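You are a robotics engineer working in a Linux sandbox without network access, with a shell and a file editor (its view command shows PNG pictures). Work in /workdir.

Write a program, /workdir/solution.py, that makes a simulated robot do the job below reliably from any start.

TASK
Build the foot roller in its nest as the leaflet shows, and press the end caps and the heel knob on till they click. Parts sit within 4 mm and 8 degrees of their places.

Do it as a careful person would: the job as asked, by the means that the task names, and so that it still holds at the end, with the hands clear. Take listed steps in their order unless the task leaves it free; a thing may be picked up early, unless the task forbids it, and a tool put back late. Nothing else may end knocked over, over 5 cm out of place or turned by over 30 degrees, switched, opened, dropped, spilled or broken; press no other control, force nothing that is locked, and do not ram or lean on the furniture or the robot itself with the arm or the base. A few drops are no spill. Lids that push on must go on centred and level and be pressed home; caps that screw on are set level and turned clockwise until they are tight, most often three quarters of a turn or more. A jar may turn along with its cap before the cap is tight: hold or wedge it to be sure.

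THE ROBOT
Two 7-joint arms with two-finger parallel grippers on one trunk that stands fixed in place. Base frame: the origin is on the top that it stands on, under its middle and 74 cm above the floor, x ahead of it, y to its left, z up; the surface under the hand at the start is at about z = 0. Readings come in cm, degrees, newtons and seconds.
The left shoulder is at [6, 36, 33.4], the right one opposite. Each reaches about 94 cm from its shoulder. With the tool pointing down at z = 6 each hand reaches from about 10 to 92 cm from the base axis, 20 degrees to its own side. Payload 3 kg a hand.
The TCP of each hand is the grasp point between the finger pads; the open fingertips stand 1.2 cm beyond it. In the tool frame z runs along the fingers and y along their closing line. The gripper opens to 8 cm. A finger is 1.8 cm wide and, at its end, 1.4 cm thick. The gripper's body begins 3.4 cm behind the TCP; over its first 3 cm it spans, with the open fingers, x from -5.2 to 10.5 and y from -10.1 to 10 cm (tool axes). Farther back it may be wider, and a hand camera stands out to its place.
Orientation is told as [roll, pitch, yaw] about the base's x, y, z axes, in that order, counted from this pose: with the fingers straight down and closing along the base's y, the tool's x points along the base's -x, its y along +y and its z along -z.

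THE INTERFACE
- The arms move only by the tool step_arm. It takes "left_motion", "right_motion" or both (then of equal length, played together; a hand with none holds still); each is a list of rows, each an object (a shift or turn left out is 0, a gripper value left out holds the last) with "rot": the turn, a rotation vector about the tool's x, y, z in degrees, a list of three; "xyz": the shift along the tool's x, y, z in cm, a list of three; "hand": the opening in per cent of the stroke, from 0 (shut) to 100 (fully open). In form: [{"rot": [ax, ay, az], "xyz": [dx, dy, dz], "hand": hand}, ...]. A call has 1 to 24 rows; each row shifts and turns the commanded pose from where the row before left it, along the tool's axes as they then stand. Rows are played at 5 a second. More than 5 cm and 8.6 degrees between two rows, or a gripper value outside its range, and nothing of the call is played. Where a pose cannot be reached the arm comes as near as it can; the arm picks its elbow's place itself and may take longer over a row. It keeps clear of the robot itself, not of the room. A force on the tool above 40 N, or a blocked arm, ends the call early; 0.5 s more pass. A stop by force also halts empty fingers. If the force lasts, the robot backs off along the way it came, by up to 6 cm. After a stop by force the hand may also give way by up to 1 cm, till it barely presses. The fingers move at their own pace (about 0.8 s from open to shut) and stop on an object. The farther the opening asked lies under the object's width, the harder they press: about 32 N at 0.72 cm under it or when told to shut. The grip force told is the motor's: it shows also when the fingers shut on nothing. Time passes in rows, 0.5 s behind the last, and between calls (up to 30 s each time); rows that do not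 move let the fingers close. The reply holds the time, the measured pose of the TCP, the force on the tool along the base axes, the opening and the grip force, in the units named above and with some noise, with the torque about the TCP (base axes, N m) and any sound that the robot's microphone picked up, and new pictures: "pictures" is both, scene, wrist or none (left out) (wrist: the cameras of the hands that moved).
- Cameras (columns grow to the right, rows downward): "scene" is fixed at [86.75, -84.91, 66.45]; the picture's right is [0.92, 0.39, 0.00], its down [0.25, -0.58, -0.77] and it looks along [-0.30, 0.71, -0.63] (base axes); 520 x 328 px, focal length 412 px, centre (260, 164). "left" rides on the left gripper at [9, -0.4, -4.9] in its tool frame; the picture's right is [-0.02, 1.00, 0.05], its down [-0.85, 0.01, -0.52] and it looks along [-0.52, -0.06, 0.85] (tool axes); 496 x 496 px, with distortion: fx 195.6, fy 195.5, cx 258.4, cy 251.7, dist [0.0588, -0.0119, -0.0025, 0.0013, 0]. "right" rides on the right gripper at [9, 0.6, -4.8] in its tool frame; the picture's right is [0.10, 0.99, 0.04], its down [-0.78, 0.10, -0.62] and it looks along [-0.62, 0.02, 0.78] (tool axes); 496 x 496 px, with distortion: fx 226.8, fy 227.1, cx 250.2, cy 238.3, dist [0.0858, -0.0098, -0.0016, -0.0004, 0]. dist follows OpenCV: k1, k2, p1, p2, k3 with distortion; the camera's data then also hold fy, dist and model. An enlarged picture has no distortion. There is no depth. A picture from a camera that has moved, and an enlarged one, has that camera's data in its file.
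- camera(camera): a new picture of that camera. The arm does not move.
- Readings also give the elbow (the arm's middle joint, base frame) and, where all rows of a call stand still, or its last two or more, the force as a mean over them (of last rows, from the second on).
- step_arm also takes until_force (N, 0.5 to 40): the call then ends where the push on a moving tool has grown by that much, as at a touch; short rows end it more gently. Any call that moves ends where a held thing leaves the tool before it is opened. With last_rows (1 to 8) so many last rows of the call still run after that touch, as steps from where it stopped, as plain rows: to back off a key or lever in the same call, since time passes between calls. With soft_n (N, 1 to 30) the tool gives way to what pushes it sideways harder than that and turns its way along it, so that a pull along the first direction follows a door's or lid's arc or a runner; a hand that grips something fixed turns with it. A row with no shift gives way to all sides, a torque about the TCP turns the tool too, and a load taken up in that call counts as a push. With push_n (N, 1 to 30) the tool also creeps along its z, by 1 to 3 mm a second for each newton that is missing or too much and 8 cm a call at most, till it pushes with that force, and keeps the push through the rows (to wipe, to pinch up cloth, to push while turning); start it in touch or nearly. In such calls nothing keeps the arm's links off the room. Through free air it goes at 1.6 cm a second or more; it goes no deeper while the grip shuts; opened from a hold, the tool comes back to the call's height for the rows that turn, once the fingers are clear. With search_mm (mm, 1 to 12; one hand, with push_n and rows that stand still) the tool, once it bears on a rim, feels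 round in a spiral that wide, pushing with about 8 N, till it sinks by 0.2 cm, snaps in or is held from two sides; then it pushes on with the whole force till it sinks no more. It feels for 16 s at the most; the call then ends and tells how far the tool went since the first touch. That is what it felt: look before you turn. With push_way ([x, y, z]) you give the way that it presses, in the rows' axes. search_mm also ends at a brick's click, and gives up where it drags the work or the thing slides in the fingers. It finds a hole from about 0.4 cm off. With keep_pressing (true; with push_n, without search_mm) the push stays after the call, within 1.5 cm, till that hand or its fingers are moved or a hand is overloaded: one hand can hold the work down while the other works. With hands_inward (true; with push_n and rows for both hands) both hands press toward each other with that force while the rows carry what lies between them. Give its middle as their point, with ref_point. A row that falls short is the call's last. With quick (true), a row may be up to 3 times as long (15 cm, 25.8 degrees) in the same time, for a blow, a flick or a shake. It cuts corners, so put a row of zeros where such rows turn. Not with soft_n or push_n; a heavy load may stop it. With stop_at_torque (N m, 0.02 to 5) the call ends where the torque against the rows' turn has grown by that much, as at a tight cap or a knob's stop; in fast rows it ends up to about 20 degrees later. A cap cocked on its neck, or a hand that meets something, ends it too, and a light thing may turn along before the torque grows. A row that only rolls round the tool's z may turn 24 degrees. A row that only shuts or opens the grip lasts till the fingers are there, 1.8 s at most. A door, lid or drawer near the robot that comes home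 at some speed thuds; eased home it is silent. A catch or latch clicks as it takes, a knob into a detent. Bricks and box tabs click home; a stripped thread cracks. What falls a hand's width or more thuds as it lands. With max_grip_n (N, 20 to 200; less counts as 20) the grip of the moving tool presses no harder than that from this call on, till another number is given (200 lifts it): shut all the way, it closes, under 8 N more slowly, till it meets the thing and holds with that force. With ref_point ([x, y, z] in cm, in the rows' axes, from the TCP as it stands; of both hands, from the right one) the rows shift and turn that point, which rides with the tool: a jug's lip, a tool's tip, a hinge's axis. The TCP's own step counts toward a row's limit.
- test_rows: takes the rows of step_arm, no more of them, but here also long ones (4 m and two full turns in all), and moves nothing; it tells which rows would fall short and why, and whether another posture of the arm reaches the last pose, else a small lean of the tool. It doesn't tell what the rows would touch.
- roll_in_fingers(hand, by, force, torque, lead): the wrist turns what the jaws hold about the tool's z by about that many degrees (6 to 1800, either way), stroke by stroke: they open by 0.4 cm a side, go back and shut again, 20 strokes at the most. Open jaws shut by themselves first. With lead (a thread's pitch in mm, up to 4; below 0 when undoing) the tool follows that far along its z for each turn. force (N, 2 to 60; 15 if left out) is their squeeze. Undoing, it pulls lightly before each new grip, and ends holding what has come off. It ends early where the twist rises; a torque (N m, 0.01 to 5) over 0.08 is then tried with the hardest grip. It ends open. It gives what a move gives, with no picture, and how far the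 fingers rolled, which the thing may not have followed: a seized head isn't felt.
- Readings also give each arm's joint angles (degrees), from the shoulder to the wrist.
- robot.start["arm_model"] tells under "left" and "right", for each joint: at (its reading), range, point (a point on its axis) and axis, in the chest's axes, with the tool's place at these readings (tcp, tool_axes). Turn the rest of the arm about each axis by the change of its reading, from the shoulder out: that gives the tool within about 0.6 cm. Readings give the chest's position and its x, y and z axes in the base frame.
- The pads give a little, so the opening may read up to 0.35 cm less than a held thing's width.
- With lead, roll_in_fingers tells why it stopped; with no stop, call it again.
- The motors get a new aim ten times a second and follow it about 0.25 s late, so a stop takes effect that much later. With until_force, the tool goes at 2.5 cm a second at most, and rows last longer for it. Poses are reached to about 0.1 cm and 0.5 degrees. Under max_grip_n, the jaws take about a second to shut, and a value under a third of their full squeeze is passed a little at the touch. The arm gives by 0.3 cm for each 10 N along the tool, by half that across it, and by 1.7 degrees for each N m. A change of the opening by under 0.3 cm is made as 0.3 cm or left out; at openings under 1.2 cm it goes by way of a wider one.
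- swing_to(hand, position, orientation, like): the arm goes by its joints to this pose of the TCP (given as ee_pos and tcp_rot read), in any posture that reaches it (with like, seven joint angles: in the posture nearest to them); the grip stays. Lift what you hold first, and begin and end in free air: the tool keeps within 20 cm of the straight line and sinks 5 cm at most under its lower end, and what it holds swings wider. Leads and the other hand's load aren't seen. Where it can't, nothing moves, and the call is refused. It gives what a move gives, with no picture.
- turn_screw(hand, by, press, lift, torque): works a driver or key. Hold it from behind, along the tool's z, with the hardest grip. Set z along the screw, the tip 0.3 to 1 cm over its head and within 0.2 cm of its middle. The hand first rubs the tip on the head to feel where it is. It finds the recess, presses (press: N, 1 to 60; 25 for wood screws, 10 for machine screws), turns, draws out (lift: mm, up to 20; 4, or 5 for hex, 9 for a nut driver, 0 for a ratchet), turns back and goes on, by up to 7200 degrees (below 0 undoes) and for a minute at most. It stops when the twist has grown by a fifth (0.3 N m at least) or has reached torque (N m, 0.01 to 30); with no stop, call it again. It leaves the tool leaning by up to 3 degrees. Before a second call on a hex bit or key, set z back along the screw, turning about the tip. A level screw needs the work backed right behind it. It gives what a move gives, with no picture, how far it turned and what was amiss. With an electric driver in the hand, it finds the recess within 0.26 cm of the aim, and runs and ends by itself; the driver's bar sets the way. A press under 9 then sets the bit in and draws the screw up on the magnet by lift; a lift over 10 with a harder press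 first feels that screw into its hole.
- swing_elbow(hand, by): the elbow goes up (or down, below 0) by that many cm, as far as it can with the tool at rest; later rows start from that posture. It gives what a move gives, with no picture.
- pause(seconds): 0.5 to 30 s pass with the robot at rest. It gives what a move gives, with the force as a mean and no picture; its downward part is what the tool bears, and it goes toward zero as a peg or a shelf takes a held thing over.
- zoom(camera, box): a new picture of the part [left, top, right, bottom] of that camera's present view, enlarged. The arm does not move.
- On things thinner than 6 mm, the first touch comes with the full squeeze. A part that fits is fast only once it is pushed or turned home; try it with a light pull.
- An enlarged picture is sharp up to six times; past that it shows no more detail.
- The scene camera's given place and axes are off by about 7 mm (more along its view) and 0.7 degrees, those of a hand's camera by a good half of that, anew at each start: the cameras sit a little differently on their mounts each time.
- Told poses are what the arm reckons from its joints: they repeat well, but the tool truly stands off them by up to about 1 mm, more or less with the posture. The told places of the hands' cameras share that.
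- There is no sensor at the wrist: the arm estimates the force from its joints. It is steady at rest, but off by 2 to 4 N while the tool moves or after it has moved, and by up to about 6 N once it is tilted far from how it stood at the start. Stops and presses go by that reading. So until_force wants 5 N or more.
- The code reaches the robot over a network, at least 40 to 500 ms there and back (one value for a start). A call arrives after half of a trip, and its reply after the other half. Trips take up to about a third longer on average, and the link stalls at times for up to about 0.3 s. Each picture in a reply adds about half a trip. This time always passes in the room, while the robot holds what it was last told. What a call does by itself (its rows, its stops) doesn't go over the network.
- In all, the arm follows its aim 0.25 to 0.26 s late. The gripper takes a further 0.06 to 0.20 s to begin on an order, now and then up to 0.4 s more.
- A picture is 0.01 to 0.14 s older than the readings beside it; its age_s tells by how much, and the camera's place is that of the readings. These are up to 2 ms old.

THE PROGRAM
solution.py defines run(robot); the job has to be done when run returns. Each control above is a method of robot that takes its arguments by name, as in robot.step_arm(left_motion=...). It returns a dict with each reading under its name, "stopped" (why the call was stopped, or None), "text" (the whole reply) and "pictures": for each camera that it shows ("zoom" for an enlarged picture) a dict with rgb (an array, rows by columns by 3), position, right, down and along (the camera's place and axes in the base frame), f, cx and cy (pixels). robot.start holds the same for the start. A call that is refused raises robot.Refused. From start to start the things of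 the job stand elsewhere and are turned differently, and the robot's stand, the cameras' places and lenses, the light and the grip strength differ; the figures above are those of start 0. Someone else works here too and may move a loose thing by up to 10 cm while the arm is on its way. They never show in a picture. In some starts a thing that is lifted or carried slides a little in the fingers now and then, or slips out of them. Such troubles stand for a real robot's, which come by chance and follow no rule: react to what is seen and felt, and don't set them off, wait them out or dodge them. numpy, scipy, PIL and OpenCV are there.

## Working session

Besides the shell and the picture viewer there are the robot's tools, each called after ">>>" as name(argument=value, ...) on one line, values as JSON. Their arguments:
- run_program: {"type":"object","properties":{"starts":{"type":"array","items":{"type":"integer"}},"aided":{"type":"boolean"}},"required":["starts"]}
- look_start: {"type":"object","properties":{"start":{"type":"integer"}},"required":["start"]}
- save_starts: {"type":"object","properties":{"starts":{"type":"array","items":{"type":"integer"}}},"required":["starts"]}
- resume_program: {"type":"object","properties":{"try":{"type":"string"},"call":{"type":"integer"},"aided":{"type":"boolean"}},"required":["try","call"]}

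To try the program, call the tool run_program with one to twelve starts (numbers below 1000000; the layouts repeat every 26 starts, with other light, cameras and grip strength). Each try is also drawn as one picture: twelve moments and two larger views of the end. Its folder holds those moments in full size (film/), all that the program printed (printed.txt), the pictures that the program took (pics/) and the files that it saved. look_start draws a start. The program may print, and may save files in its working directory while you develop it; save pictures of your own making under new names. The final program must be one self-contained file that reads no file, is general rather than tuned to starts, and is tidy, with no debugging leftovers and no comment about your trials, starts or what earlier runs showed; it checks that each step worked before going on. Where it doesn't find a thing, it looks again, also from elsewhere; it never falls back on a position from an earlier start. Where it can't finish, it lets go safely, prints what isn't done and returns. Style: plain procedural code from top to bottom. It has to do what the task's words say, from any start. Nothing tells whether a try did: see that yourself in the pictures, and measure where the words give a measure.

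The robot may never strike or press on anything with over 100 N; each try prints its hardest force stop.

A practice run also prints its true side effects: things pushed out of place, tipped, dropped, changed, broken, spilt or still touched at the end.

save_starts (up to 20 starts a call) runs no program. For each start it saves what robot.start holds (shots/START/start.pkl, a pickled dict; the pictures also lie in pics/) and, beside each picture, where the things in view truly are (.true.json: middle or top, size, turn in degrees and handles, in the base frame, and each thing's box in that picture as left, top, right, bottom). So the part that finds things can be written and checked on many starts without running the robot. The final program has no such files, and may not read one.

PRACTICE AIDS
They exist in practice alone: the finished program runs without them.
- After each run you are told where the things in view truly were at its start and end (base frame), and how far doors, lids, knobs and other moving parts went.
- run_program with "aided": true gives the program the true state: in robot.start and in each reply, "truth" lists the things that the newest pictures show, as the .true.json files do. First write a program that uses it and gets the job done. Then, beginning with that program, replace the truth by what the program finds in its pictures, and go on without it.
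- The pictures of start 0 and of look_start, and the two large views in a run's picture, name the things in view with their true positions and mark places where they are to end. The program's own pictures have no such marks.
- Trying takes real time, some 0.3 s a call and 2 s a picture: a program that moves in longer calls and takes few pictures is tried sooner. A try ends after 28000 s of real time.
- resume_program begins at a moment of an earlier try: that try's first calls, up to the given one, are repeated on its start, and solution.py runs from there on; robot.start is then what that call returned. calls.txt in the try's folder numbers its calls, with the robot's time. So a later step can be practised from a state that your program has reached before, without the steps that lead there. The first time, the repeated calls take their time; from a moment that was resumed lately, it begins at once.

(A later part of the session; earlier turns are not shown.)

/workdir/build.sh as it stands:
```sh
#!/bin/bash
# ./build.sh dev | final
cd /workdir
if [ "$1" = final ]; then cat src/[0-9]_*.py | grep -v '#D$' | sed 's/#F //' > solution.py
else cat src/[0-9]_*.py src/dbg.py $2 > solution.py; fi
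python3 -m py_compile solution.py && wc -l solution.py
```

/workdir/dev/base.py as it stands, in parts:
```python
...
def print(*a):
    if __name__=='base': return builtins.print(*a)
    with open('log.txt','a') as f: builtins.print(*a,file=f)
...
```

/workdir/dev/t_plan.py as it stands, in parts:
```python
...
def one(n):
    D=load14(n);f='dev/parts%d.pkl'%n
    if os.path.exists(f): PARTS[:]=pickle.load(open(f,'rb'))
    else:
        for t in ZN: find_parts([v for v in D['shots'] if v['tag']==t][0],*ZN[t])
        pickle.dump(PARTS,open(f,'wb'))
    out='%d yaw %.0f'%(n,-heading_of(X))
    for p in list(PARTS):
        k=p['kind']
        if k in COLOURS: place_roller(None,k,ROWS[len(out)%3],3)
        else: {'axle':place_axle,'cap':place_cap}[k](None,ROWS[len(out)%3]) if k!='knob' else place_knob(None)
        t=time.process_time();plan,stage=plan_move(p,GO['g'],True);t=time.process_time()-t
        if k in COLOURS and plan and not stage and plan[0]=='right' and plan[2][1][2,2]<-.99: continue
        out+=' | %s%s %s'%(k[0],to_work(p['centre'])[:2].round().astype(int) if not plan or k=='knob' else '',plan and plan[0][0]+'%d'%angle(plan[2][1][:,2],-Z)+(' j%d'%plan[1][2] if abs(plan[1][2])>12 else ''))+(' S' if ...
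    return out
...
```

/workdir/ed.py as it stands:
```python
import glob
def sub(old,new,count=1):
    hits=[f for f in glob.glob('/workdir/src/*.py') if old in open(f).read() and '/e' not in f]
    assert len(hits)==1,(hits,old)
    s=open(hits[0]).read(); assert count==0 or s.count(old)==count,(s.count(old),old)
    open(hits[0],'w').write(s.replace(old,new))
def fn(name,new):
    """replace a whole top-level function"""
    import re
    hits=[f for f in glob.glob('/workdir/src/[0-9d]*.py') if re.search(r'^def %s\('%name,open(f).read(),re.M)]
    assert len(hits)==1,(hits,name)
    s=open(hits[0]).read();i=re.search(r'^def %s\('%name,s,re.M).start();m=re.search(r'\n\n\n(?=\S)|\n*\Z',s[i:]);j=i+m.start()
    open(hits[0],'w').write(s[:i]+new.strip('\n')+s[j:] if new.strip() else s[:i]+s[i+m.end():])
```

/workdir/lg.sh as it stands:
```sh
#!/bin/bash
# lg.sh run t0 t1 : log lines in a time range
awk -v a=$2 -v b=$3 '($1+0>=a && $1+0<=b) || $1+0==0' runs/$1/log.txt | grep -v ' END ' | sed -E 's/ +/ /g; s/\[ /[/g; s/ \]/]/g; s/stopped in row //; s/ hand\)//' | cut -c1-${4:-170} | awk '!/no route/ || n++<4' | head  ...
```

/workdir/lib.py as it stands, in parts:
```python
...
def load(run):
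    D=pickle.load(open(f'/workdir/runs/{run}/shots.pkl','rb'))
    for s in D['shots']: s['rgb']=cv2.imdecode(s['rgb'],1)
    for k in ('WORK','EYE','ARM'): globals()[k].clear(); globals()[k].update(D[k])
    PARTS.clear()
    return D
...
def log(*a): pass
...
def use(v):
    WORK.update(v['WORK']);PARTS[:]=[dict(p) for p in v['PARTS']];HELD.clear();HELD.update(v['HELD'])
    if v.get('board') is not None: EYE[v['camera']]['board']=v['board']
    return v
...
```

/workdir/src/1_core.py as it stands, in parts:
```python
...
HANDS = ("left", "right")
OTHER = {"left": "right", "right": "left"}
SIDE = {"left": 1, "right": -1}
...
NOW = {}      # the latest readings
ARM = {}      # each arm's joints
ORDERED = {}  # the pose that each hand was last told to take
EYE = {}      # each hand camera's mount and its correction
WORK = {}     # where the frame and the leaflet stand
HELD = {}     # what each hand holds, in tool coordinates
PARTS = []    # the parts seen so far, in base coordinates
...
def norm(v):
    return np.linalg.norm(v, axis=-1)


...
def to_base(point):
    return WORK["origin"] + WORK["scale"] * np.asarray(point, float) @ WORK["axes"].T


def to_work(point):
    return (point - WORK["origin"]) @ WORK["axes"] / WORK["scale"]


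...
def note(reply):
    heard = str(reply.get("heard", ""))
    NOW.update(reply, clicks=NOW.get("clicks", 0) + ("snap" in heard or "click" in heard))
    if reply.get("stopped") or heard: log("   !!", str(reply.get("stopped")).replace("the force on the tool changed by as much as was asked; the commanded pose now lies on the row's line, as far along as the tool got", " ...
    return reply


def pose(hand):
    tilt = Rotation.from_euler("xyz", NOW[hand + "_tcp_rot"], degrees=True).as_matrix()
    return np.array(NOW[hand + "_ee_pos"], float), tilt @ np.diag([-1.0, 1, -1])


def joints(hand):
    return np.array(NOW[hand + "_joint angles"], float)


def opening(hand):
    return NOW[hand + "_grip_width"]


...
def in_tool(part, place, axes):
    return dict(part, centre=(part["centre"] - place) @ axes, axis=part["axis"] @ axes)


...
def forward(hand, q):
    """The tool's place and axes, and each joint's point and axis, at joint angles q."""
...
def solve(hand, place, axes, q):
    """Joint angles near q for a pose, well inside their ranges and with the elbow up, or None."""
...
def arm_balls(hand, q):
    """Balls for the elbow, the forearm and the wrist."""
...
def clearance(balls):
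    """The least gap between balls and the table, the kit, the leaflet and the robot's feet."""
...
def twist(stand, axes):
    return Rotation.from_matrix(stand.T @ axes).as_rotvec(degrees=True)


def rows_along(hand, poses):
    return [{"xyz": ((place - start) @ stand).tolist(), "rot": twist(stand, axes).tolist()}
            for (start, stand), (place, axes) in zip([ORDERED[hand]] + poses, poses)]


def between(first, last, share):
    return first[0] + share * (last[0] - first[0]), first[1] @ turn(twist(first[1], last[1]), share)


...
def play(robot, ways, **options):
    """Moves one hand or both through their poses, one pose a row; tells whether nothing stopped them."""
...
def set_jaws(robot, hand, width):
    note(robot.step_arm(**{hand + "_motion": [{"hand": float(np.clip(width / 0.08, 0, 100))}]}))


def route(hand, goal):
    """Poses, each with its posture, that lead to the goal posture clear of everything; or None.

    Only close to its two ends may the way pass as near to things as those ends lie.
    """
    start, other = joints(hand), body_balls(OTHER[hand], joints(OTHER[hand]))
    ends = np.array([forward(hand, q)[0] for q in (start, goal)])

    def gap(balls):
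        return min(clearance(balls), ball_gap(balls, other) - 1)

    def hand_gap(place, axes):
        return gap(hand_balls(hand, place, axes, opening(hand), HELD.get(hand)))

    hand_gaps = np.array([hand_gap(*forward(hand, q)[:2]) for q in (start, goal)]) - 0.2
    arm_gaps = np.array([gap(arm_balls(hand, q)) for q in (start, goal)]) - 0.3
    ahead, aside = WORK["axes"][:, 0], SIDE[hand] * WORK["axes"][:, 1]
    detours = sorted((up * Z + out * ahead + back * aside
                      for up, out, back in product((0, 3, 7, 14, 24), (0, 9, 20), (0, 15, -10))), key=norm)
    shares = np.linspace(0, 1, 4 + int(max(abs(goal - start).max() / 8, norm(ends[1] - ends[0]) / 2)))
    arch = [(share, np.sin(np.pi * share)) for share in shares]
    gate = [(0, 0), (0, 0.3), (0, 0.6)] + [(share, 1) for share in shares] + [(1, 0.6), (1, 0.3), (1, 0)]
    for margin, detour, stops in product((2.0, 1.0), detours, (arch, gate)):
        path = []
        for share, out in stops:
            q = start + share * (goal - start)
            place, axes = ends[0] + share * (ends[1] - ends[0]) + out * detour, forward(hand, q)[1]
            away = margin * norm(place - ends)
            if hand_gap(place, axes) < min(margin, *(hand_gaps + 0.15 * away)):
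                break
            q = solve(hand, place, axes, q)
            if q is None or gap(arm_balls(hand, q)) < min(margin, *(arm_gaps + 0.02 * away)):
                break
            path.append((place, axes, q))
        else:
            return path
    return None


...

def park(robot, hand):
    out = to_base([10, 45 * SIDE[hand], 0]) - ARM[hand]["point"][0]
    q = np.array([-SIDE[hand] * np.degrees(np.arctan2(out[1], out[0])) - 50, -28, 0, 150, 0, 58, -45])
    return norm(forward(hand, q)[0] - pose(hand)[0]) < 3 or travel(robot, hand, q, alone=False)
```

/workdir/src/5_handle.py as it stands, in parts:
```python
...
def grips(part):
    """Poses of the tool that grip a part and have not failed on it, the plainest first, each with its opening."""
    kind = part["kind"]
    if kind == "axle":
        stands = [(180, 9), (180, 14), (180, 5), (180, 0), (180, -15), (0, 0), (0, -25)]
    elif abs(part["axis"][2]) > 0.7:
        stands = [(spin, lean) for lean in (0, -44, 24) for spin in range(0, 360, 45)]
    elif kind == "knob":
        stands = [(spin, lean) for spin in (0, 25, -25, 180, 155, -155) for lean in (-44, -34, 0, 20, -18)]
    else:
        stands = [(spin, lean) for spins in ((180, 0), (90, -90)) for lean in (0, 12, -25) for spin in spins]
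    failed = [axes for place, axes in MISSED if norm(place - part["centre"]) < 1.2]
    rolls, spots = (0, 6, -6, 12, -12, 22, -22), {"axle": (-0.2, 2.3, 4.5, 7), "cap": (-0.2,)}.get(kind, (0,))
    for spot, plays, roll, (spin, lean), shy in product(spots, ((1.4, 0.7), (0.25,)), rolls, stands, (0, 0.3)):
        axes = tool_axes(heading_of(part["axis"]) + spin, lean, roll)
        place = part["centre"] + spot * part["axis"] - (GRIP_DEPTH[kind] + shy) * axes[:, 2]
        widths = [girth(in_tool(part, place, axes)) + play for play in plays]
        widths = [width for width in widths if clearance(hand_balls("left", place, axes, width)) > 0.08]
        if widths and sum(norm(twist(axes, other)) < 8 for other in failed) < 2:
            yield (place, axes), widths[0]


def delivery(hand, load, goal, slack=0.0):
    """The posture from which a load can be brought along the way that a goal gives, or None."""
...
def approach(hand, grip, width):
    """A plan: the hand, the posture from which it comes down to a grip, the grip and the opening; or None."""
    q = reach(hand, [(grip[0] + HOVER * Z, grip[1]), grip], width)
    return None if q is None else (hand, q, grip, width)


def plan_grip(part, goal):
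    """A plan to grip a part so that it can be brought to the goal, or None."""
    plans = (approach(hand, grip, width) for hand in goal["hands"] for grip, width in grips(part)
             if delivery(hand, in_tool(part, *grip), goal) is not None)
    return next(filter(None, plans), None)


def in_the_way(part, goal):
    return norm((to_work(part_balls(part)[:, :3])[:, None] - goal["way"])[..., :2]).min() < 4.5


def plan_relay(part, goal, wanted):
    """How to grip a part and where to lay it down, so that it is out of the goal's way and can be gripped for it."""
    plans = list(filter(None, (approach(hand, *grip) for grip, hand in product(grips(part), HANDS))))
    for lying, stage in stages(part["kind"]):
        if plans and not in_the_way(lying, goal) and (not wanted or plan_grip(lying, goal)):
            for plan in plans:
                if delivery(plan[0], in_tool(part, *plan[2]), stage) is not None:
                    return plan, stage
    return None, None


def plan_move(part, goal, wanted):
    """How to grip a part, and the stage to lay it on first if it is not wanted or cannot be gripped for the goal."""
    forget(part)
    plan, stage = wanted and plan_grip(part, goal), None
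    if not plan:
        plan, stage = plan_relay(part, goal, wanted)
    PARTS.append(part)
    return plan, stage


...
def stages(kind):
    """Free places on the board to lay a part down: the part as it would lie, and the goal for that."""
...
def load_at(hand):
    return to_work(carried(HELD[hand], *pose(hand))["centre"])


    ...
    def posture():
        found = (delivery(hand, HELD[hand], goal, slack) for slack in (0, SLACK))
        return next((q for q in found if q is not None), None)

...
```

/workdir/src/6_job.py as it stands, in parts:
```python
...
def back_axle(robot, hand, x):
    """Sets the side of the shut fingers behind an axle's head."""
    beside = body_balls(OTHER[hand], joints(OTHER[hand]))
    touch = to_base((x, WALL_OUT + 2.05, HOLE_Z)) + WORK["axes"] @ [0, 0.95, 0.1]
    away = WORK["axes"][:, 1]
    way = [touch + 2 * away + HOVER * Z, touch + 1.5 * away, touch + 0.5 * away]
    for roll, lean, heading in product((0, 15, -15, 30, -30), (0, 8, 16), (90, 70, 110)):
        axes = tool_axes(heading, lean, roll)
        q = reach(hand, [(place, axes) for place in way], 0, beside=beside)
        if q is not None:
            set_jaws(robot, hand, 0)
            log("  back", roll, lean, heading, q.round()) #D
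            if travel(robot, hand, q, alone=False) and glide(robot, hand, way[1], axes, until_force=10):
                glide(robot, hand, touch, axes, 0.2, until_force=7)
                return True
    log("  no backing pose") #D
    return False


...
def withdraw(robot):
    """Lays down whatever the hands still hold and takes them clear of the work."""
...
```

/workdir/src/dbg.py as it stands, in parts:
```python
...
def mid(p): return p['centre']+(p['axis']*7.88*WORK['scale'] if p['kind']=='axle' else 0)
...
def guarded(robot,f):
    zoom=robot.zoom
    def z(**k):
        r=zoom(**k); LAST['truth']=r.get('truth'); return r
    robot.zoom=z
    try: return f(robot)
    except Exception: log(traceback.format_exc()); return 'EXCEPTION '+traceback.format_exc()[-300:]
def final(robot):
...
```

```bash
cd /workdir && cat > /tmp/e.py <<'EOF'
from ed import *
sub('''    for spot, plays, roll, (spin, lean), shy in product(spots, ((1.4, 0.7), (0.25,)), rolls, stands, (0, 0.3)):
''','''    tiers = [(1.4, 0.7, 0.45, 0.25)] if kind == "axle" else [(1.4, 0.7), (0.45, 0.25)]
    for spot, plays, roll, (spin, lean), shy in product(spots, tiers, rolls, stands, (0, 0.3)):
''')
fn('plan_grip','''
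def strained(q):
    """Whether the elbow is nearly folded or the wrist nearly straight; the arm may then turn itself over."""
    return q[3] > 160 or q[5] < 5


def plan_grip(part, goal, easy):
    """A plan to grip a part so that it can be brought to the goal, or None; with easy, in no strained posture."""
    options = sorted(product(enumerate(grips(part)), enumerate(goal["hands"])),
                     key=lambda option: option[0][0] + 24 * option[1][0])
    for (_, (grip, width)), (_, hand) in options:
        plan = delivery(hand, in_tool(part, *grip), goal) is not None and approach(hand, grip, width)
        if plan and not (easy and strained(plan[1])):
            return plan
    return None
''')
fn('plan_relay','''
def plan_relay(part, goal, wanted):
    """How to grip a part and where to lay it down, so that it is out of the goal's way and can be gripped for it."""
    plans = sorted(filter(None, (approach(hand, *grip) for grip, hand in product(grips(part), HANDS))),
                   key=lambda plan: strained(plan[1]))
    for easy, (lying, stage) in product((True, False), stages(part["kind"])):
        if plans and not in_the_way(lying, goal) and (not wanted or plan_grip(lying, goal, easy)):
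            for plan in plans:
                if delivery(plan[0], in_tool(part, *plan[2]), stage) is not None:
                    return plan, stage
    return None, None
''')
sub('''    plan, stage = wanted and plan_grip(part, goal), None
''','''    plan, stage = wanted and (plan_grip(part, goal, True) or plan_grip(part, goal, False)), None
''')
sub('''            q = solve(hand, place, axes, q)
            if q is None or gap(arm_balls(hand, q))''','''            solved = solve(hand, place, axes, q) if share or out else None
            if solved is not None or share > 0.25 or norm(place - forward(hand, q)[0]) > 4:
                q = solved
            if q is None or gap(arm_balls(hand, q))''')
sub('''    Only close to its two ends may the way pass as near to things as those ends lie.
''','''    Only close to its two ends may the way pass as near to things as those ends lie, and only
    close to its start as near to the ends of the joints' ranges.
''')
fn('travel','''
def follow(robot, hand, goal):
    """Leads the tool to where a posture has it; tells whether it got there.

    It starts and stops softly. The elbow sags on a long way, so it is raised after each stretch.
    """
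    path = route(hand, goal)
    if path is None:
        log("   no route", hand, joints(hand).round(), goal.round()) #D
        return False
    step = 1.8 if hand in HELD else 2.8
    rows = np.cumsum([0] + [max(norm(b[0] - a[0]) / step, norm(twist(a[1], b[1])) / 5, 1e-6)
                            for a, b in zip(path, path[1:])])
    even = np.linspace(0, 1, int(rows[-1]) + 3)[1:]
    stops = np.interp(even - 0.09 * np.sin(2 * np.pi * even), rows / rows[-1], range(len(path))) * (1 - 1e-9)
    for stretch in np.array_split(stops, len(stops) // 24 + 1):
        poses = [between(path[int(stop)], path[int(stop) + 1], stop % 1) for stop in stretch]
        ORDERED[hand] = pose(hand)
        tried = robot.test_rows(**{hand + "_motion": rows_along(hand, poses)})
        if hand + " hand would fall short" in tried: log("   would fall short", hand, joints(hand).round(), goal.round(), tried[hand + " hand would fall short"]) #D
        if hand + " hand would fall short" in tried or not play(robot, {hand: poses}):
            return False
        if abs(joints(hand)[2]) > abs(path[round(stretch[-1])][2][2]) + 22:
            before = joints(hand) #D
            note(robot.swing_elbow(hand=hand, by=20))
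            if abs(before[2]) > 60: log("   swung", hand, before.round(), joints(hand).round()) #D
    ORDERED[hand] = pose(hand)
    if abs(joints(hand) - goal).max() > 35 or norm(pose(hand)[0] - path[-1][0]) > 0.3 or clearance(arm_balls(hand, joints(hand))) < 2: log("   posture", hand, goal.round(), joints(hand).round(), pose(hand)[0] - poses[-1][0], clearance(arm_balls(hand, joints(hand)))) #D
    return norm(pose(hand)[0] - path[-1][0]) < 1
''')
fn('park','''
def park(robot, hand):
    out = to_base([10, 45 * SIDE[hand], 0]) - ARM[hand]["point"][0]
    q = np.array([-SIDE[hand] * np.degrees(np.arctan2(out[1], out[0])) - 50, -28, 0, 150, 0, 58, -45])
    return norm(forward(hand, q)[0] - pose(hand)[0]) < 3 or follow(robot, hand, q)


def travel(robot, hand, goal):
    """Parks the other arm and leads this one to the goal: straight there, or else by way of its own parking place."""
    if not park(robot, OTHER[hand]) and not (park(robot, hand) and park(robot, OTHER[hand])):
        return False
    if follow(robot, hand, goal):
        return True
    return not NOW["stopped"] and park(robot, hand) and follow(robot, hand, goal)
''')
sub('''travel(robot, hand, q, alone=False) and glide''','''follow(robot, hand, q) and glide''')
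EOF
PYTHONPATH=. python3 /tmp/e.py; grep -n "alone" src/*.py; sed -i "s/' j%d'%plan\[1\]\[2\] if abs(plan\[1\]\[2\])>12/' STR' if strained(plan[1])/" dev/t_plan.py; time python3 dev/t_plan.py;  cat > /tmp/t.py <<'EOF'
exec(open('lib.py').read())
def parkq(hand):
    out = to_base([10, 45 * SIDE[hand], 0]) - ARM[hand]["point"][0]
    return np.array([-SIDE[hand] * np.degrees(np.arctan2(out[1], out[0])) - 50, -28, 0, 150, 0, 58, -45])
def setq(hand,q,w=8): NOW[hand+'_joint angles']=list(q);NOW[hand+'_grip_width']=w
D=load('030_start56');use(D['shots'][-1])
for q in ([164,-60,-105,96,-55,98,12.],[143.6,-50.8,-126,129.7,-126.8,10.8,-114.5]):
    setq('left',q);setq('right',parkq('right'));r=route('left',parkq('left'));print(r and [p[2].round().astype(int).tolist() for p in r[::5]])
D=load('030_start63');use(D['shots'][-1]);setq('right',[35,0,0,169,-8,24,-188.]);setq('left',parkq('left'));r=route('right',parkq('right'));print(r and [p[2].round().astype(int).tolist() for p in r[::5]])
EOF
python3 /tmp/t.py
```

```text
78 yaw 2 | a l9 | a l9 | a l9 | k[-11  35] l44 | c r0 | c r0 | c r12
79 yaw 1 | a l10 | a l9 | a l9 | k[-9 45] l44 | c r0 | c r0 | c r0
80 yaw 55 | t r12 | a l9 | a l9 | a l9 | k[-15  46] r20 S 19s | c r0 | c r0 | c r0
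81 yaw 41 | a l14 | a l9 | a l9 | k[-11  42] r44 | c r0 | c r0 | c r0
83 yaw 4 | a l9 | a l9 | a l9 | k[-15  46] l44 | c r13 | c l0 S 3s | c l0 S 5s | c r0
84 yaw -2 | a l9 | a l14 | a l9 | k[-16  39] r23 S 7s | c r0 | c l0 S 4s | c r12 | c[-13  36] None
85 yaw -44 | b l0 | b l0 | b l0 | b l0 | b r12 | t l0 | t r12 | t l0 | t l0 | t l0 | t l0 | a l9 | a l9 | a l9 | k[ 0 42] l34 | c l0 S 5s | c l0 S 4s | c l0 S 4s | c[-13  36] None
86 yaw 4 | a l9 | a l9 | a l9 | k[-12  38] l34 | c r0 | c r6 | c r0
87 yaw -57 | b l0 | b l0 | b l0 | b l0 | b l0 | b l0 | t r12 | t l0 | t l0 | t l0 | t l0 | t l0 | a l9 | a l9 | a l9 | k[-12  37] l44 | c l0 S 4s | c l25 S 4s | c l0 S 4s
88 yaw 51 | a l9 | a l9 | a l15 | k[-14  44] r44 S 16s | c r0 | c r0 | c r0
[[164, -60, -105, 96, -55, 98, 12], [136, -91, -80, 119, -74, 106, 27], [21, -8, -1, 145, 12, 46, -31], [11, -23, -1, 160, 14, 39, -36], [35, -46, -45, 166, -34, 45, -7], [27, -60, -50, 166, -47, 59, -3], [-33, -41, -1, 165, 2, 49, -44], [-46, -33, 0, 155, 0, 55, -45]]
[[144, -51, -126, 130, -127, 11, -114], [104, -81, -107, 149, -135, 46, -106], [92, -57, -100, 155, -135, 38, -60], [29, -3, -33, 148, -154, 5, 25], [-22, -12, -2, 158, -105, 0, -10], [-4, -27, -27, 166, -55, 20, -41], [-35, -32, 0, 164, -11, 34, -57], [-48, -29, 0, 153, -2, 54, -47]]
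[[35, 0, 0, 169, -8, 24, -188], [15, -2, -1, 166, -14, 27, -187], [60, -33, -73, 167, -54, 50, -135], [31, -35, -56, 167, -44, 52, -117], [-31, -25, 0, 164, -5, 46, -119], [-43, -22, 0, 155, -3, 50, -91], [-52, -16, 0, 143, -1, 54, -61], [-59, -23, 0, 146, 0, 57, -44]]
real	2m18.204s
user	3m50.091s
sys	0m0.426s
```

```bash
cd /workdir && cat > mkres.py <<'EOF'
# python3 mkres.py run t 'python body of build'  -> src/e11.py, prints the call number
import sys,pickle,base64,zlib,numpy as np
run,t,body=sys.argv[1],float(sys.argv[2]),sys.argv[3]
D=pickle.load(open(f'runs/{run}/shots.pkl','rb'));v=[s for s in D['shots'] if s['t']<=t+.05][-1]
E={h:{k:(np.zeros_like(x) if k=='rgb' else x) for k,x in e.items() if k!='tints'} for h,e in D['EYE'].items()}
W=dict(v['WORK']);W.pop('lost',None)
blob=base64.b64encode(zlib.compress(pickle.dumps(dict(WORK=W,EYE=E,ARM=D['ARM'],HELD=v['HELD'],PARTS=v['PARTS'])))).decode()
open('src/e11.py','w').write(f'''

def run(robot):
    import base64,zlib
    S=pickle.loads(zlib.decompress(base64.b64decode("{blob}")))
    for k in ('WORK','EYE','ARM','HELD'): globals()[k].update(S[k])
    PARTS[:]=S['PARTS']; note(robot.pause(seconds=0.5))
    for h in HANDS: ORDERED[h]=pose(h)
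    def go(robot):
        {body}
    print(guarded(robot,go)); withdraw(robot); final(robot)
''')
print([l for l in open(f'runs/{run}/calls.txt') if l[0].isdigit() and float(l.split()[1])<=t+.05][-2:])
EOF
python3 mkres.py 030_start56 1501.4 'return any(place_knob(robot) for _ in range(3))' && ./build.sh dev src/e11.py
```

```text
['852 1500.0 s swing_elbow\n', '853 1501.4 s step_arm\n']
1758 solution.py
```

>>> resume_program(try="030_start56", call=853, aided=true)

```text
start 56: the program ran to its end; ended at 1595 s after 52 calls; force stops 0; side effects: none; picture: runs/031_start56/film.png
truly, at the start (base frame, cm): ribbed brown roller middle [60.6, -28.8, 2.2], turned -148.0 degrees; fluted teal roller middle [54.7, -32.5, 2.2], turned -148.0 degrees; fluted teal roller middle [66.4, -25.2, 2.2], turned 35.0 degrees; ribbed brown roller middle [66.8, -39.0, 2.2], turned 32.0 degrees; roller axle middle [36.7, 5.5, 1.7], turned -148.0 degrees; fluted teal roller middle [78.8, -31.5, 2.2], turned -148.0 degrees; ribbed brown roller middle [69.5, -30.3, 2.2], turned 32.0 degrees; ribbed brown roller middle [75.4, -26.6, 2.2], turned 32.0 degrees; fluted teal roller middle [72.3, -21.5, 2.2], turned 32.0 degrees; roller axle middle [33.3, 3.4, 1.7], turned -148.0 degrees; ribbed brown roller middle [64.0, -34.4, 2.2], turned 28.0 degrees; fluted teal roller middle [60.4, -41.8, 2.2], turned 28.0 degrees; fluted teal roller middle [57.7, -37.6, 2.2], turned 32.0 degrees; ribbed brown roller middle [72.9, -35.2, 2.2], turned -148.0 degrees; roller axle middle [29.9, 1.3, 1.7], turned -148.0 degrees; axle end cap middle [42.4, 26.6, 1.5], turned 32.0 degrees
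truly, at the end (base frame, cm): ribbed brown roller middle [59.0, -0.6, 3.2], turned -148.0 degrees; fluted teal roller middle [53.8, -3.9, 3.2], turned 32.0 degrees; fluted teal roller middle [62.1, -5.6, 3.2], turned -148.0 degrees; ribbed brown roller middle [48.5, -7.2, 3.2], turned -148.0 degrees; roller axle middle [61.1, -3.9, 3.3], turned 32.0 degrees; fluted teal roller middle [51.7, -12.2, 3.2], turned 32.0 degrees; ribbed brown roller middle [55.3, -6.4, 3.2], turned -148.0 degrees; ribbed brown roller middle [63.7, -8.1, 3.2], turned -148.0 degrees; fluted teal roller middle [60.5, -3.1, 3.2], turned -148.0 degrees; roller axle middle [55.9, -7.3, 3.3], turned -148.0 degrees; ribbed brown roller middle [56.9, -8.9, 3.2], turned -148.0 degrees; fluted teal roller middle [50.1, -9.7, 3.2], turned -148.0 degrees; fluted teal roller middle [58.5, -11.5, 3.2], turned -148.0 degrees; ribbed brown roller middle [53.3, -14.8, 3.2], turned -148.0 degrees; roller axle middle [50.7, -10.6, 3.3], turned 32.0 degrees; axle end cap middle [65.8, -11.5, 3.3], turned -148.0 degrees
True
```

```bash
cd /workdir && ./lg.sh 031_start56 1400 1700 170 60 | grep -v press; for r in 030_start{54,56,60,64,78} 027_start32; do echo $r; grep -B4 "LOST" runs/$r/log.txt | grep "grip\|LOST" | sed -E 's/ +/ /g' | cut -c1-70; done; ./lg.sh 030_start60 270 310 150
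```

```text
1508.5 swung left [115. -53. -80. 148. -52. 88. 19.] [58. -11. -24. 152. -16. 62. -12.]
1508.5 survey left ('knob',) (-4, 39) [('knob', 1)]
1508.5 fetch knob [1.74 24.93 1.76] h91 d23 s0.96 ('left', [36, 30, -1, 118, -15, 74, -12], [-0.01, 0.69, -0.72], 4.97) None 1.35
1514.0 close left knob [1.82 24.89 1.82] h93 d14 s0.96 err None
1521.3 grip 3.56 3.57 31.0 [0.3 2.2 0.1] [0.08 -0.02 0.02]
1527.5 inspect knob 0.95 [0.23 -0.02 -0.12] [-6. 0.6 2.2] guess err None 3.56
1531.7 !! 10 (left: touch 
1531.7 on rim [-0.02 -0.07 0.98]
1536.3 !! 3 (left: it sank and bears again, or is held from two sides; the commanded pose is now the measured one snap
1537.9 slipped on [0.02 0.22 0.02] [1.11 -0.11 1.8]
1540.5 let go knob [-11.79 0.22 4.8] h-120 d90 s0.95
1594.6 posture left [-52. -28. 0. 150. 0. 58. -45.] [-30. -30. -20. 149. -12. 60. -35.] [0.15 -0.14 0.38] 12.04
1594.6 cpu 7.6
030_start54
030_start56
 165.8 grip 3.44 3.49 30.7 [1.1 1.1 0.8] [ 0.02 -0.05 -0.02]
 170.0 LOST right brown [ -7.16 -19.89 7.02]
 713.5 grip 3.48 3.49 30.7 [2.8 1.6 0. ] [-0.01 0.02 -0.02]
 721.9 LOST right brown [ -6.72 -13.7 10.07]
1484.8 grip 3.56 3.57 31.1 [2.2 1.9 1. ] [ 0.02 0. -0.03]
1488.0 LOST left knob [ 2.05 15.21 6.8 ]
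030_start60
030_start64
 464.5 grip 3.4 3.44 42.5 [ 0.8 -0.2 0. ] [-0.04 0.08 -0.03]
 471.3 LOST right brown [-10.27 -14.14 9.3 ]
030_start78
027_start32
 672.0 grip 3.43 3.46 39.4 [1.5 2.5 1.8] [ 0.04 -0.03 -0.05]
 675.4 LOST right brown [-14.03 -25.77 6.93]
 275.6 !! 12 (right: touch 
 275.6 closed up [0.03 -0.08 -0.03] [-1.65 -1.98 0.7]
 278.1 fetch brown [-1.17 -23.22 1.76] h2 d-1 s0.62 ('right', [-8, 30, 0, 119, 0, 31, 76], [0.0, 0.0, -1.0], 4.75) [2. 15. 1.84] 2.43
 284.8 close right brown [-0.81 -23.9 1.74] h2 d0 s0.21 err None
 287.5 survey right ('brown',) (np.float64(-1.1742840736217968), np.float64(-23.21599421359008)) [('brown', 5)]
 287.5 fetch brown [6.32 -25.8 1.71] h87 d3 s0.58 ('right', [-9, 40, 0, 100, 0, 40, -101], [0.0, 0.0, -1.0], 4.75) None 0.01
 299.3 close right brown [6.31 -25.87 1.74] h90 d-0 s0.88 err [-0.03 0.03 0.08 -0.09 90.]
 305.6 grip 3.33 3.35 23.5 [-0.7 -0.7 0.8] [-0.03 -0.02 -0.08]
```

```bash
cd /workdir && cat > /tmp/e.py <<'EOF'
from ed import *
sub('product((0, 3, 7, 14, 24), (0, 9, 20)','product((0, 1.5, 3, 7, 14, 24), (0, 9, 20)')
EOF
PYTHONPATH=. python3 /tmp/e.py; cat > src/e10.py <<'EOF'


_play=play; _take=take; CUR={}; RNG=[]
PROB={'brown':.4,'teal':.4,'axle':0,'cap':.45,'knob':.5}; SPAN={'brown':(10,42),'teal':(10,42),'axle':(3,70),'cap':(3,80),'knob':(3,55)}
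def take(robot,hand,part,*a):
    if not RNG: RNG.append(np.random.default_rng(int(abs(WORK['origin'][0])*10)))
    k=part['kind']; CUR.update(drop=int(RNG[0].integers(*SPAN[k])) if RNG[0].random()<PROB[k] else None)
    return _take(robot,hand,part,*a)
def play(robot,ways,**o):
    for hand,way in ways.items():
        if hand in HELD and CUR.get('drop') is not None and len(ways)==1 and 'push_n' not in o:
            if CUR['drop']<len(way):
                n=CUR.pop('drop'); rows=rows_along(hand,way[:n+4]); rows[n]['hand']=(opening(hand)+.6)/.08
                note(robot.step_arm(**{hand+'_motion':rows},**o)); ORDERED[hand]=pose(hand)
                log('DROP',HELD[hand]['kind'],load_at(hand))
                set_jaws(robot,hand,0)
                return False
            CUR['drop']-=len(way)
    return _play(robot,ways,**o)
_search=search; NS=[0]
def search(robot,kind,near):
    t=NOW['t']; _search(robot,kind,near)
    T=[(t['name'][:12],to_work(np.array(t['centre'])).round(1).tolist(),t.get('tilt')) for t in robot.camera(camera='scene').get('truth') or [] if {'axle':'roller axle'}.get(kind,kind) in t['name'] and all(norm(mid(p)-t['centre'])>.8 for p in PARTS)]
    log('SEARCHED',kind,round(NOW['t']-t),'unknown:',T)
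    NS[0]+=NOW['t']-t>200
    if NS[0]>=2: raise RuntimeError('gave up')
EOF
./build.sh dev src/e10.py
```

```text
1773 solution.py
```

>>> run_program(starts=[63,59,53,62], aided=true)

```text
start 63: the program did not end by itself; ended at 5758 s after 1797 calls; force stops 0; side effects: none; picture: runs/032_start63/film.png
truly, at the start (base frame, cm): ribbed brown roller middle [39.4, -28.5, 1.8], turned -40.0 degrees; fluted teal roller middle [33.6, -15.1, 1.8], turned -43.0 degrees; fluted teal roller middle [41.6, -15.6, 1.8], turned -40.0 degrees; ribbed brown roller middle [46.7, -19.9, 1.8], turned -40.0 degrees; roller axle middle [59.3, 18.5, 1.3], turned 140.0 degrees; fluted teal roller middle [33.8, -24.9, 1.8], turned -40.0 degrees; ribbed brown roller middle [37.0, -21.2, 1.8], turned -43.0 degrees; ribbed brown roller middle [37.0, -11.1, 1.8], turned 138.0 degrees; fluted teal roller middle [24.3, -15.7, 1.8], turned -40.0 degrees; roller axle middle [57.8, 22.4, 1.3], turned 140.0 degrees; ribbed brown roller middle [27.4, -12.3, 1.8], turned 142.0 degrees; fluted teal roller middle [31.6, -7.1, 1.8], turned -40.0 degrees; fluted teal roller middle [43.1, -24.2, 1.8], turned -38.0 degrees; ribbed brown roller middle [29.3, -20.0, 1.8], turned -40.0 degrees; roller axle middle [55.0, 24.8, 1.3], turned 140.0 degrees; axle end cap middle [82.3, 21.9, 1.1], turned -41.0 degrees
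truly, at the end (base frame, cm): ribbed brown roller middle [39.4, -28.5, 1.8], turned -40.0 degrees; fluted teal roller middle [69.6, 13.7, 1.8], turned -40.0 degrees; fluted teal roller middle [70.7, 20.6, 1.8], turned -40.0 degrees; ribbed brown roller middle [60.8, -2.4, 3.2], turned -8.0 degrees; roller axle middle [59.3, 18.5, 1.3], turned 140.0 degrees; fluted teal roller middle [39.1, -6.2, 1.8], turned -40.0 degrees; ribbed brown roller middle [37.0, -21.2, 1.8], turned -42.0 degrees; ribbed brown roller middle [37.1, -11.1, 1.8], turned 140.0 degrees; fluted teal roller middle [24.3, -15.7, 1.8], turned -40.0 degrees; roller axle middle [57.8, 22.4, 1.3], turned 140.0 degrees; fluted teal roller middle [65.5, 8.5, 1.8], turned -40.0 degrees; fluted teal roller middle [47.3, -13.0, 1.8], turned -40.0 degrees; ribbed brown roller middle [29.3, -20.0, 1.8], turned -40.0 degrees; roller axle middle [55.0, 24.8, 1.3], turned 140.0 degrees; axle end cap middle [82.3, 21.9, 1.1], turned -41.0 degrees; axle end cap middle [77.1, 24.6, 1.1], turned -39.0 degrees

start 59: the program ran to its end; ended at 2406 s after 1056 calls; force stops 0; side effects: none; picture: runs/032_start59/film.png
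truly, at the start (base frame, cm): ribbed brown roller middle [30.4, -30.8, 1.7], turned -35.0 degrees; fluted teal roller middle [35.2, -25.6, 1.7], turned -42.0 degrees; fluted teal roller middle [30.4, -20.9, 1.7], turned -44.0 degrees; ribbed brown roller middle [17.0, -15.4, 1.7], turned -48.0 degrees; roller axle middle [56.1, 18.6, 1.2], turned 136.0 degrees; fluted teal roller middle [25.8, -15.9, 1.7], turned -42.0 degrees; ribbed brown roller middle [34.4, -16.7, 1.7], turned -44.0 degrees; ribbed brown roller middle [38.9, -21.9, 1.7], turned 138.0 degrees; fluted teal roller middle [24.6, -7.4, 1.7], turned -44.0 degrees; roller axle middle [53.3, 21.3, 1.2], turned 136.0 degrees; ribbed brown roller middle [26.5, -25.3, 1.7], turned 136.0 degrees; fluted teal roller middle [20.6, -11.6, 1.7], turned -44.0 degrees; fluted teal roller middle [29.5, -12.1, 1.7], turned -41.0 degrees; ribbed brown roller middle [21.5, -20.5, 1.7], turned -44.0 degrees; roller axle middle [51.0, 24.6, 1.2], turned 136.0 degrees; axle end cap middle [78.6, 19.9, 1.0], turned -40.0 degrees
truly, at the end (base frame, cm): ribbed brown roller middle [47.4, -3.8, 2.8], turned -44.0 degrees; fluted teal roller middle [51.7, -8.0, 2.8], turned 136.0 degrees; fluted teal roller middle [45.4, -5.9, 2.8], turned -44.0 degrees; ribbed brown roller middle [47.3, 4.7, 2.7], turned -44.0 degrees; roller axle middle [53.1, -6.6, 2.8], turned -44.0 degrees; fluted teal roller middle [45.3, 2.6, 2.7], turned 136.0 degrees; ribbed brown roller middle [49.7, -10.1, 2.8], turned -44.0 degrees; ribbed brown roller middle [55.8, -3.8, 2.8], turned -43.0 degrees; fluted teal roller middle [51.4, 0.4, 2.8], turned -43.0 degrees; roller axle middle [48.7, -2.4, 2.8], turned -44.0 degrees; ribbed brown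 roller middle [49.4, -1.7, 2.8], turned -44.0 degrees; fluted teal roller middle [43.3, 0.5, 2.7], turned 136.0 degrees; fluted teal roller middle [53.8, -5.9, 2.8], turned -44.0 degrees; ribbed brown roller middle [53.3, -2.2, 4.4], turned -134.0 degrees; roller axle middle [51.0, 24.6, 1.2], turned 136.0 degrees; axle end cap middle [78.7, 19.9, 1.0], turned -40.0 degrees
Not done: the rollers of row 3, and all steps after them

start 53: the program ran to its end; ended at 933 s after 583 calls; force stops 0; side effects: none; picture: runs/032_start53/film.png
truly, at the start (base frame, cm): ribbed brown roller middle [67.9, -53.5, 2.0], turned 1.0 degrees; fluted teal roller middle [67.9, -47.9, 2.0], turned 0.0 degrees; fluted teal roller middle [61.5, -52.4, 2.0], turned 5.0 degrees; ribbed brown roller middle [67.7, -42.3, 2.0], turned 1.0 degrees; roller axle middle [52.0, -3.5, 1.5], turned -179.0 degrees; fluted teal roller middle [55.0, -48.2, 2.0], turned -179.0 degrees; ribbed brown roller middle [54.9, -39.6, 2.0], turned 168.0 degrees; ribbed brown roller middle [55.1, -53.8, 2.0], turned -179.0 degrees; fluted teal roller middle [61.3, -48.0, 2.0], turned 1.0 degrees; roller axle middle [48.3, -3.6, 1.5], turned -179.0 degrees; ribbed brown roller middle [48.4, -48.3, 2.0], turned -179.0 degrees; fluted teal roller middle [48.5, -53.9, 2.0], turned -179.0 degrees; fluted teal roller middle [61.2, -42.5, 2.0], turned 1.0 degrees; ribbed brown roller middle [48.1, -42.7, 2.0], turned 1.0 degrees; roller axle middle [42.4, -2.9, 1.0], turned 165.0 degrees; axle end cap middle [66.7, 10.8, 1.3], turned -179.0 degrees
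truly, at the end (base frame, cm): ribbed brown roller middle [67.9, -53.5, 2.0], turned 1.0 degrees; fluted teal roller middle [67.2, -24.5, 2.9], turned -179.0 degrees; fluted teal roller middle [61.5, -52.4, 2.0], turned 4.0 degrees; ribbed brown roller middle [63.4, -8.8, 2.0], turned 1.0 degrees; roller axle middle [52.0, -3.5, 1.5], turned -179.0 degrees; fluted teal roller middle [55.0, -48.2, 2.0], turned -179.0 degrees; ribbed brown roller middle [67.2, -27.3, 2.9], turned -179.0 degrees; ribbed brown roller middle [55.1, -53.7, 2.0], turned -179.0 degrees; fluted teal roller middle [61.3, -48.0, 2.0], turned 1.0 degrees; roller axle middle [48.3, -3.5, 1.5], turned -179.0 degrees; ribbed brown roller middle [48.4, -48.3, 2.0], turned -179.0 degrees; fluted teal roller middle [48.6, -53.9, 2.0], turned -179.0 degrees; fluted teal roller middle [67.1, -21.6, 2.9], turned -179.0 degrees; ribbed brown roller middle [70.5, -13.7, 2.0], turned -97.0 degrees; roller axle middle [42.4, -2.9, 1.0], turned 165.0 degrees; axle end cap middle [66.7, 10.8, 1.3], turned -178.0 degrees
Not done: the rollers of row 1, and all steps after them

start 62: the program ran to its end; ended at 3081 s after 1568 calls; force stops 0; side effects: none; picture: runs/032_start62/film.png
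truly, at the start (base frame, cm): ribbed brown roller middle [78.9, -14.5, 1.7], turned -128.0 degrees; fluted teal roller middle [60.6, -26.1, 1.8], turned -129.0 degrees; fluted teal roller middle [69.1, -15.5, 1.8], turned 55.0 degrees; ribbed brown roller middle [73.4, -10.2, 1.7], turned 51.0 degrees; roller axle middle [31.4, 3.4, 1.3], turned -129.0 degrees; fluted teal roller middle [73.8, -19.1, 1.8], turned -129.0 degrees; ribbed brown roller middle [77.5, -22.2, 1.8], turned -127.0 degrees; ribbed brown roller middle [69.6, -33.6, 1.7], turned 51.0 degrees; fluted teal roller middle [64.9, -20.7, 1.8], turned -129.0 degrees; roller axle middle [29.0, 0.3, 1.3], turned -129.0 degrees; ribbed brown roller middle [69.3, -24.6, 1.7], turned 51.0 degrees; fluted teal roller middle [74.0, -28.1, 1.8], turned -129.0 degrees; fluted teal roller middle [65.0, -29.9, 1.7], turned 51.0 degrees; ribbed brown roller middle [82.5, -17.6, 1.7], turned 51.0 degrees; roller axle middle [26.5, -2.8, 1.3], turned 51.0 degrees; axle end cap middle [29.8, 24.8, 1.1], turned -129.0 degrees
truly, at the end (base frame, cm): ribbed brown roller middle [53.0, 1.7, 3.2], turned 117.0 degrees; fluted teal roller middle [43.4, 8.5, 1.8], turned -129.0 degrees; fluted teal roller middle [56.7, 3.2, 2.8], turned -129.0 degrees; ribbed brown roller middle [54.4, 5.1, 2.8], turned -128.0 degrees; roller axle middle [57.4, 2.5, 2.9], turned 51.0 degrees; fluted teal roller middle [73.8, -19.1, 1.8], turned -129.0 degrees; ribbed brown roller middle [61.2, -0.6, 2.8], turned 51.0 degrees; ribbed brown roller middle [69.6, -33.6, 1.7], turned 51.0 degrees; fluted teal roller middle [59.0, 1.3, 2.8], turned -129.0 degrees; roller axle middle [29.0, 0.4, 1.3], turned -129.0 degrees; ribbed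 brown roller middle [56.2, -1.0, 3.1], turned -15.0 degrees; fluted teal roller middle [74.1, -28.1, 1.8], turned -129.0 degrees; fluted teal roller middle [65.0, -29.9, 1.7], turned 51.0 degrees; ribbed brown roller middle [82.5, -17.6, 1.7], turned 51.0 degrees; roller axle middle [26.5, -2.8, 1.3], turned 51.0 degrees; axle end cap middle [29.9, 24.9, 1.1], turned -128.0 degrees
Not done: the rollers of row 2, and all steps after them
```

```bash
cd /workdir && for r in 032_start{63,59,53,62}; do echo == $r; grep "DROP\|SEARCHED" runs/$r/log.txt | sed -E 's/ +/ /g; s/\[ /[/g' | cut -c1-150 | head -n 14; done; ls runs/032_start63; ./lg.sh 032_start53 200 700 130 200 | grep -v "touch\|posture\|refit\|glide off" | awk '/DROP/{n++} n>=1' | head -n 40
```

```text
== 032_start63
 225.2 DROP brown [6. 1.96 7.46]
 279.0 SEARCHED brown 26 unknown: []
 335.5 DROP brown [6.02 3.86 6.94]
 391.6 SEARCHED brown 26 unknown: []
 745.7 DROP teal [-8.96 -14.03 5.58]
 778.6 SEARCHED teal 29 unknown: []
1357.9 DROP teal [-9.03 -14.05 1.66]
1526.7 DROP teal [-9.03 -13.98 1.66]
1584.4 DROP teal [-9. -14.03 1.65]
1694.8 DROP teal [-9.01 -14.1 3.71]
1726.1 SEARCHED teal 26 unknown: []
2026.6 DROP teal [-9.07 -13.96 3.2 ]
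2340.1 DROP teal [-8.99 -14. 2.7 ]
3151.2 DROP teal [-9.01 -13.94 3.36]
== 032_start59
 221.7 DROP brown [6.07 4.05 3.41]
 376.4 DROP teal [6.02 1.11 2.86]
 655.9 DROP teal [-1.41 1.71 7.51]
 718.1 SEARCHED teal 29 unknown: []
 763.8 DROP teal [-0.53 2.85 7.15]
 821.2 SEARCHED teal 26 unknown: []
 871.5 SEARCHED teal 25 unknown: [('fluted teal ', [2.6, 2.3, 3.3], 60)]
1115.5 DROP brown [-0.04 -1.74 7.72]
1180.1 SEARCHED brown 38 unknown: []
1278.9 SEARCHED brown 41 unknown: []
1442.8 DROP brown [1.98 14.92 6.69]
1476.0 SEARCHED brown 9 unknown: []
1523.8 DROP brown [0.47 1.42 9.93]
1597.2 SEARCHED brown 42 unknown: [('ribbed brown', [2.7, 3.4, 4.9], 126)]
== 032_start53
 724.0 DROP brown [5.63 5.28 7.3 ]
 779.9 SEARCHED brown 29 unknown: []
== 032_start62
 178.5 DROP brown [5.99 3.52 7.08]
 231.4 SEARCHED brown 18 unknown: []
 272.0 DROP brown [5.96 3.97 7.04]
 329.8 SEARCHED brown 20 unknown: []
 499.7 DROP brown [6.1 -15.87 8.31]
 537.4 SEARCHED brown 5 unknown: []
 602.6 DROP brown [2.06 15.01 7.4 ]
 652.7 SEARCHED brown 16 unknown: []
 686.5 DROP brown [4.08 3.98 8.27]
 798.5 SEARCHED brown 80 unknown: [('ribbed brown', [2.7, 3.7, 3.1], 20)]
 821.7 DROP brown [3.26 -8.81 8.47]
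 858.4 SEARCHED brown 4 unknown: [('ribbed brown', [2.7, 3.7, 3.1], 20)]
 878.3 DROP brown [2.2 3.53 8.2 ]
 974.5 SEARCHED brown 62 unknown: [('ribbed brown', [2.6, 3.8, 3.1], 20)]
calls.txt
film
film.png
log.txt
pics
printed.txt
solution.py
```

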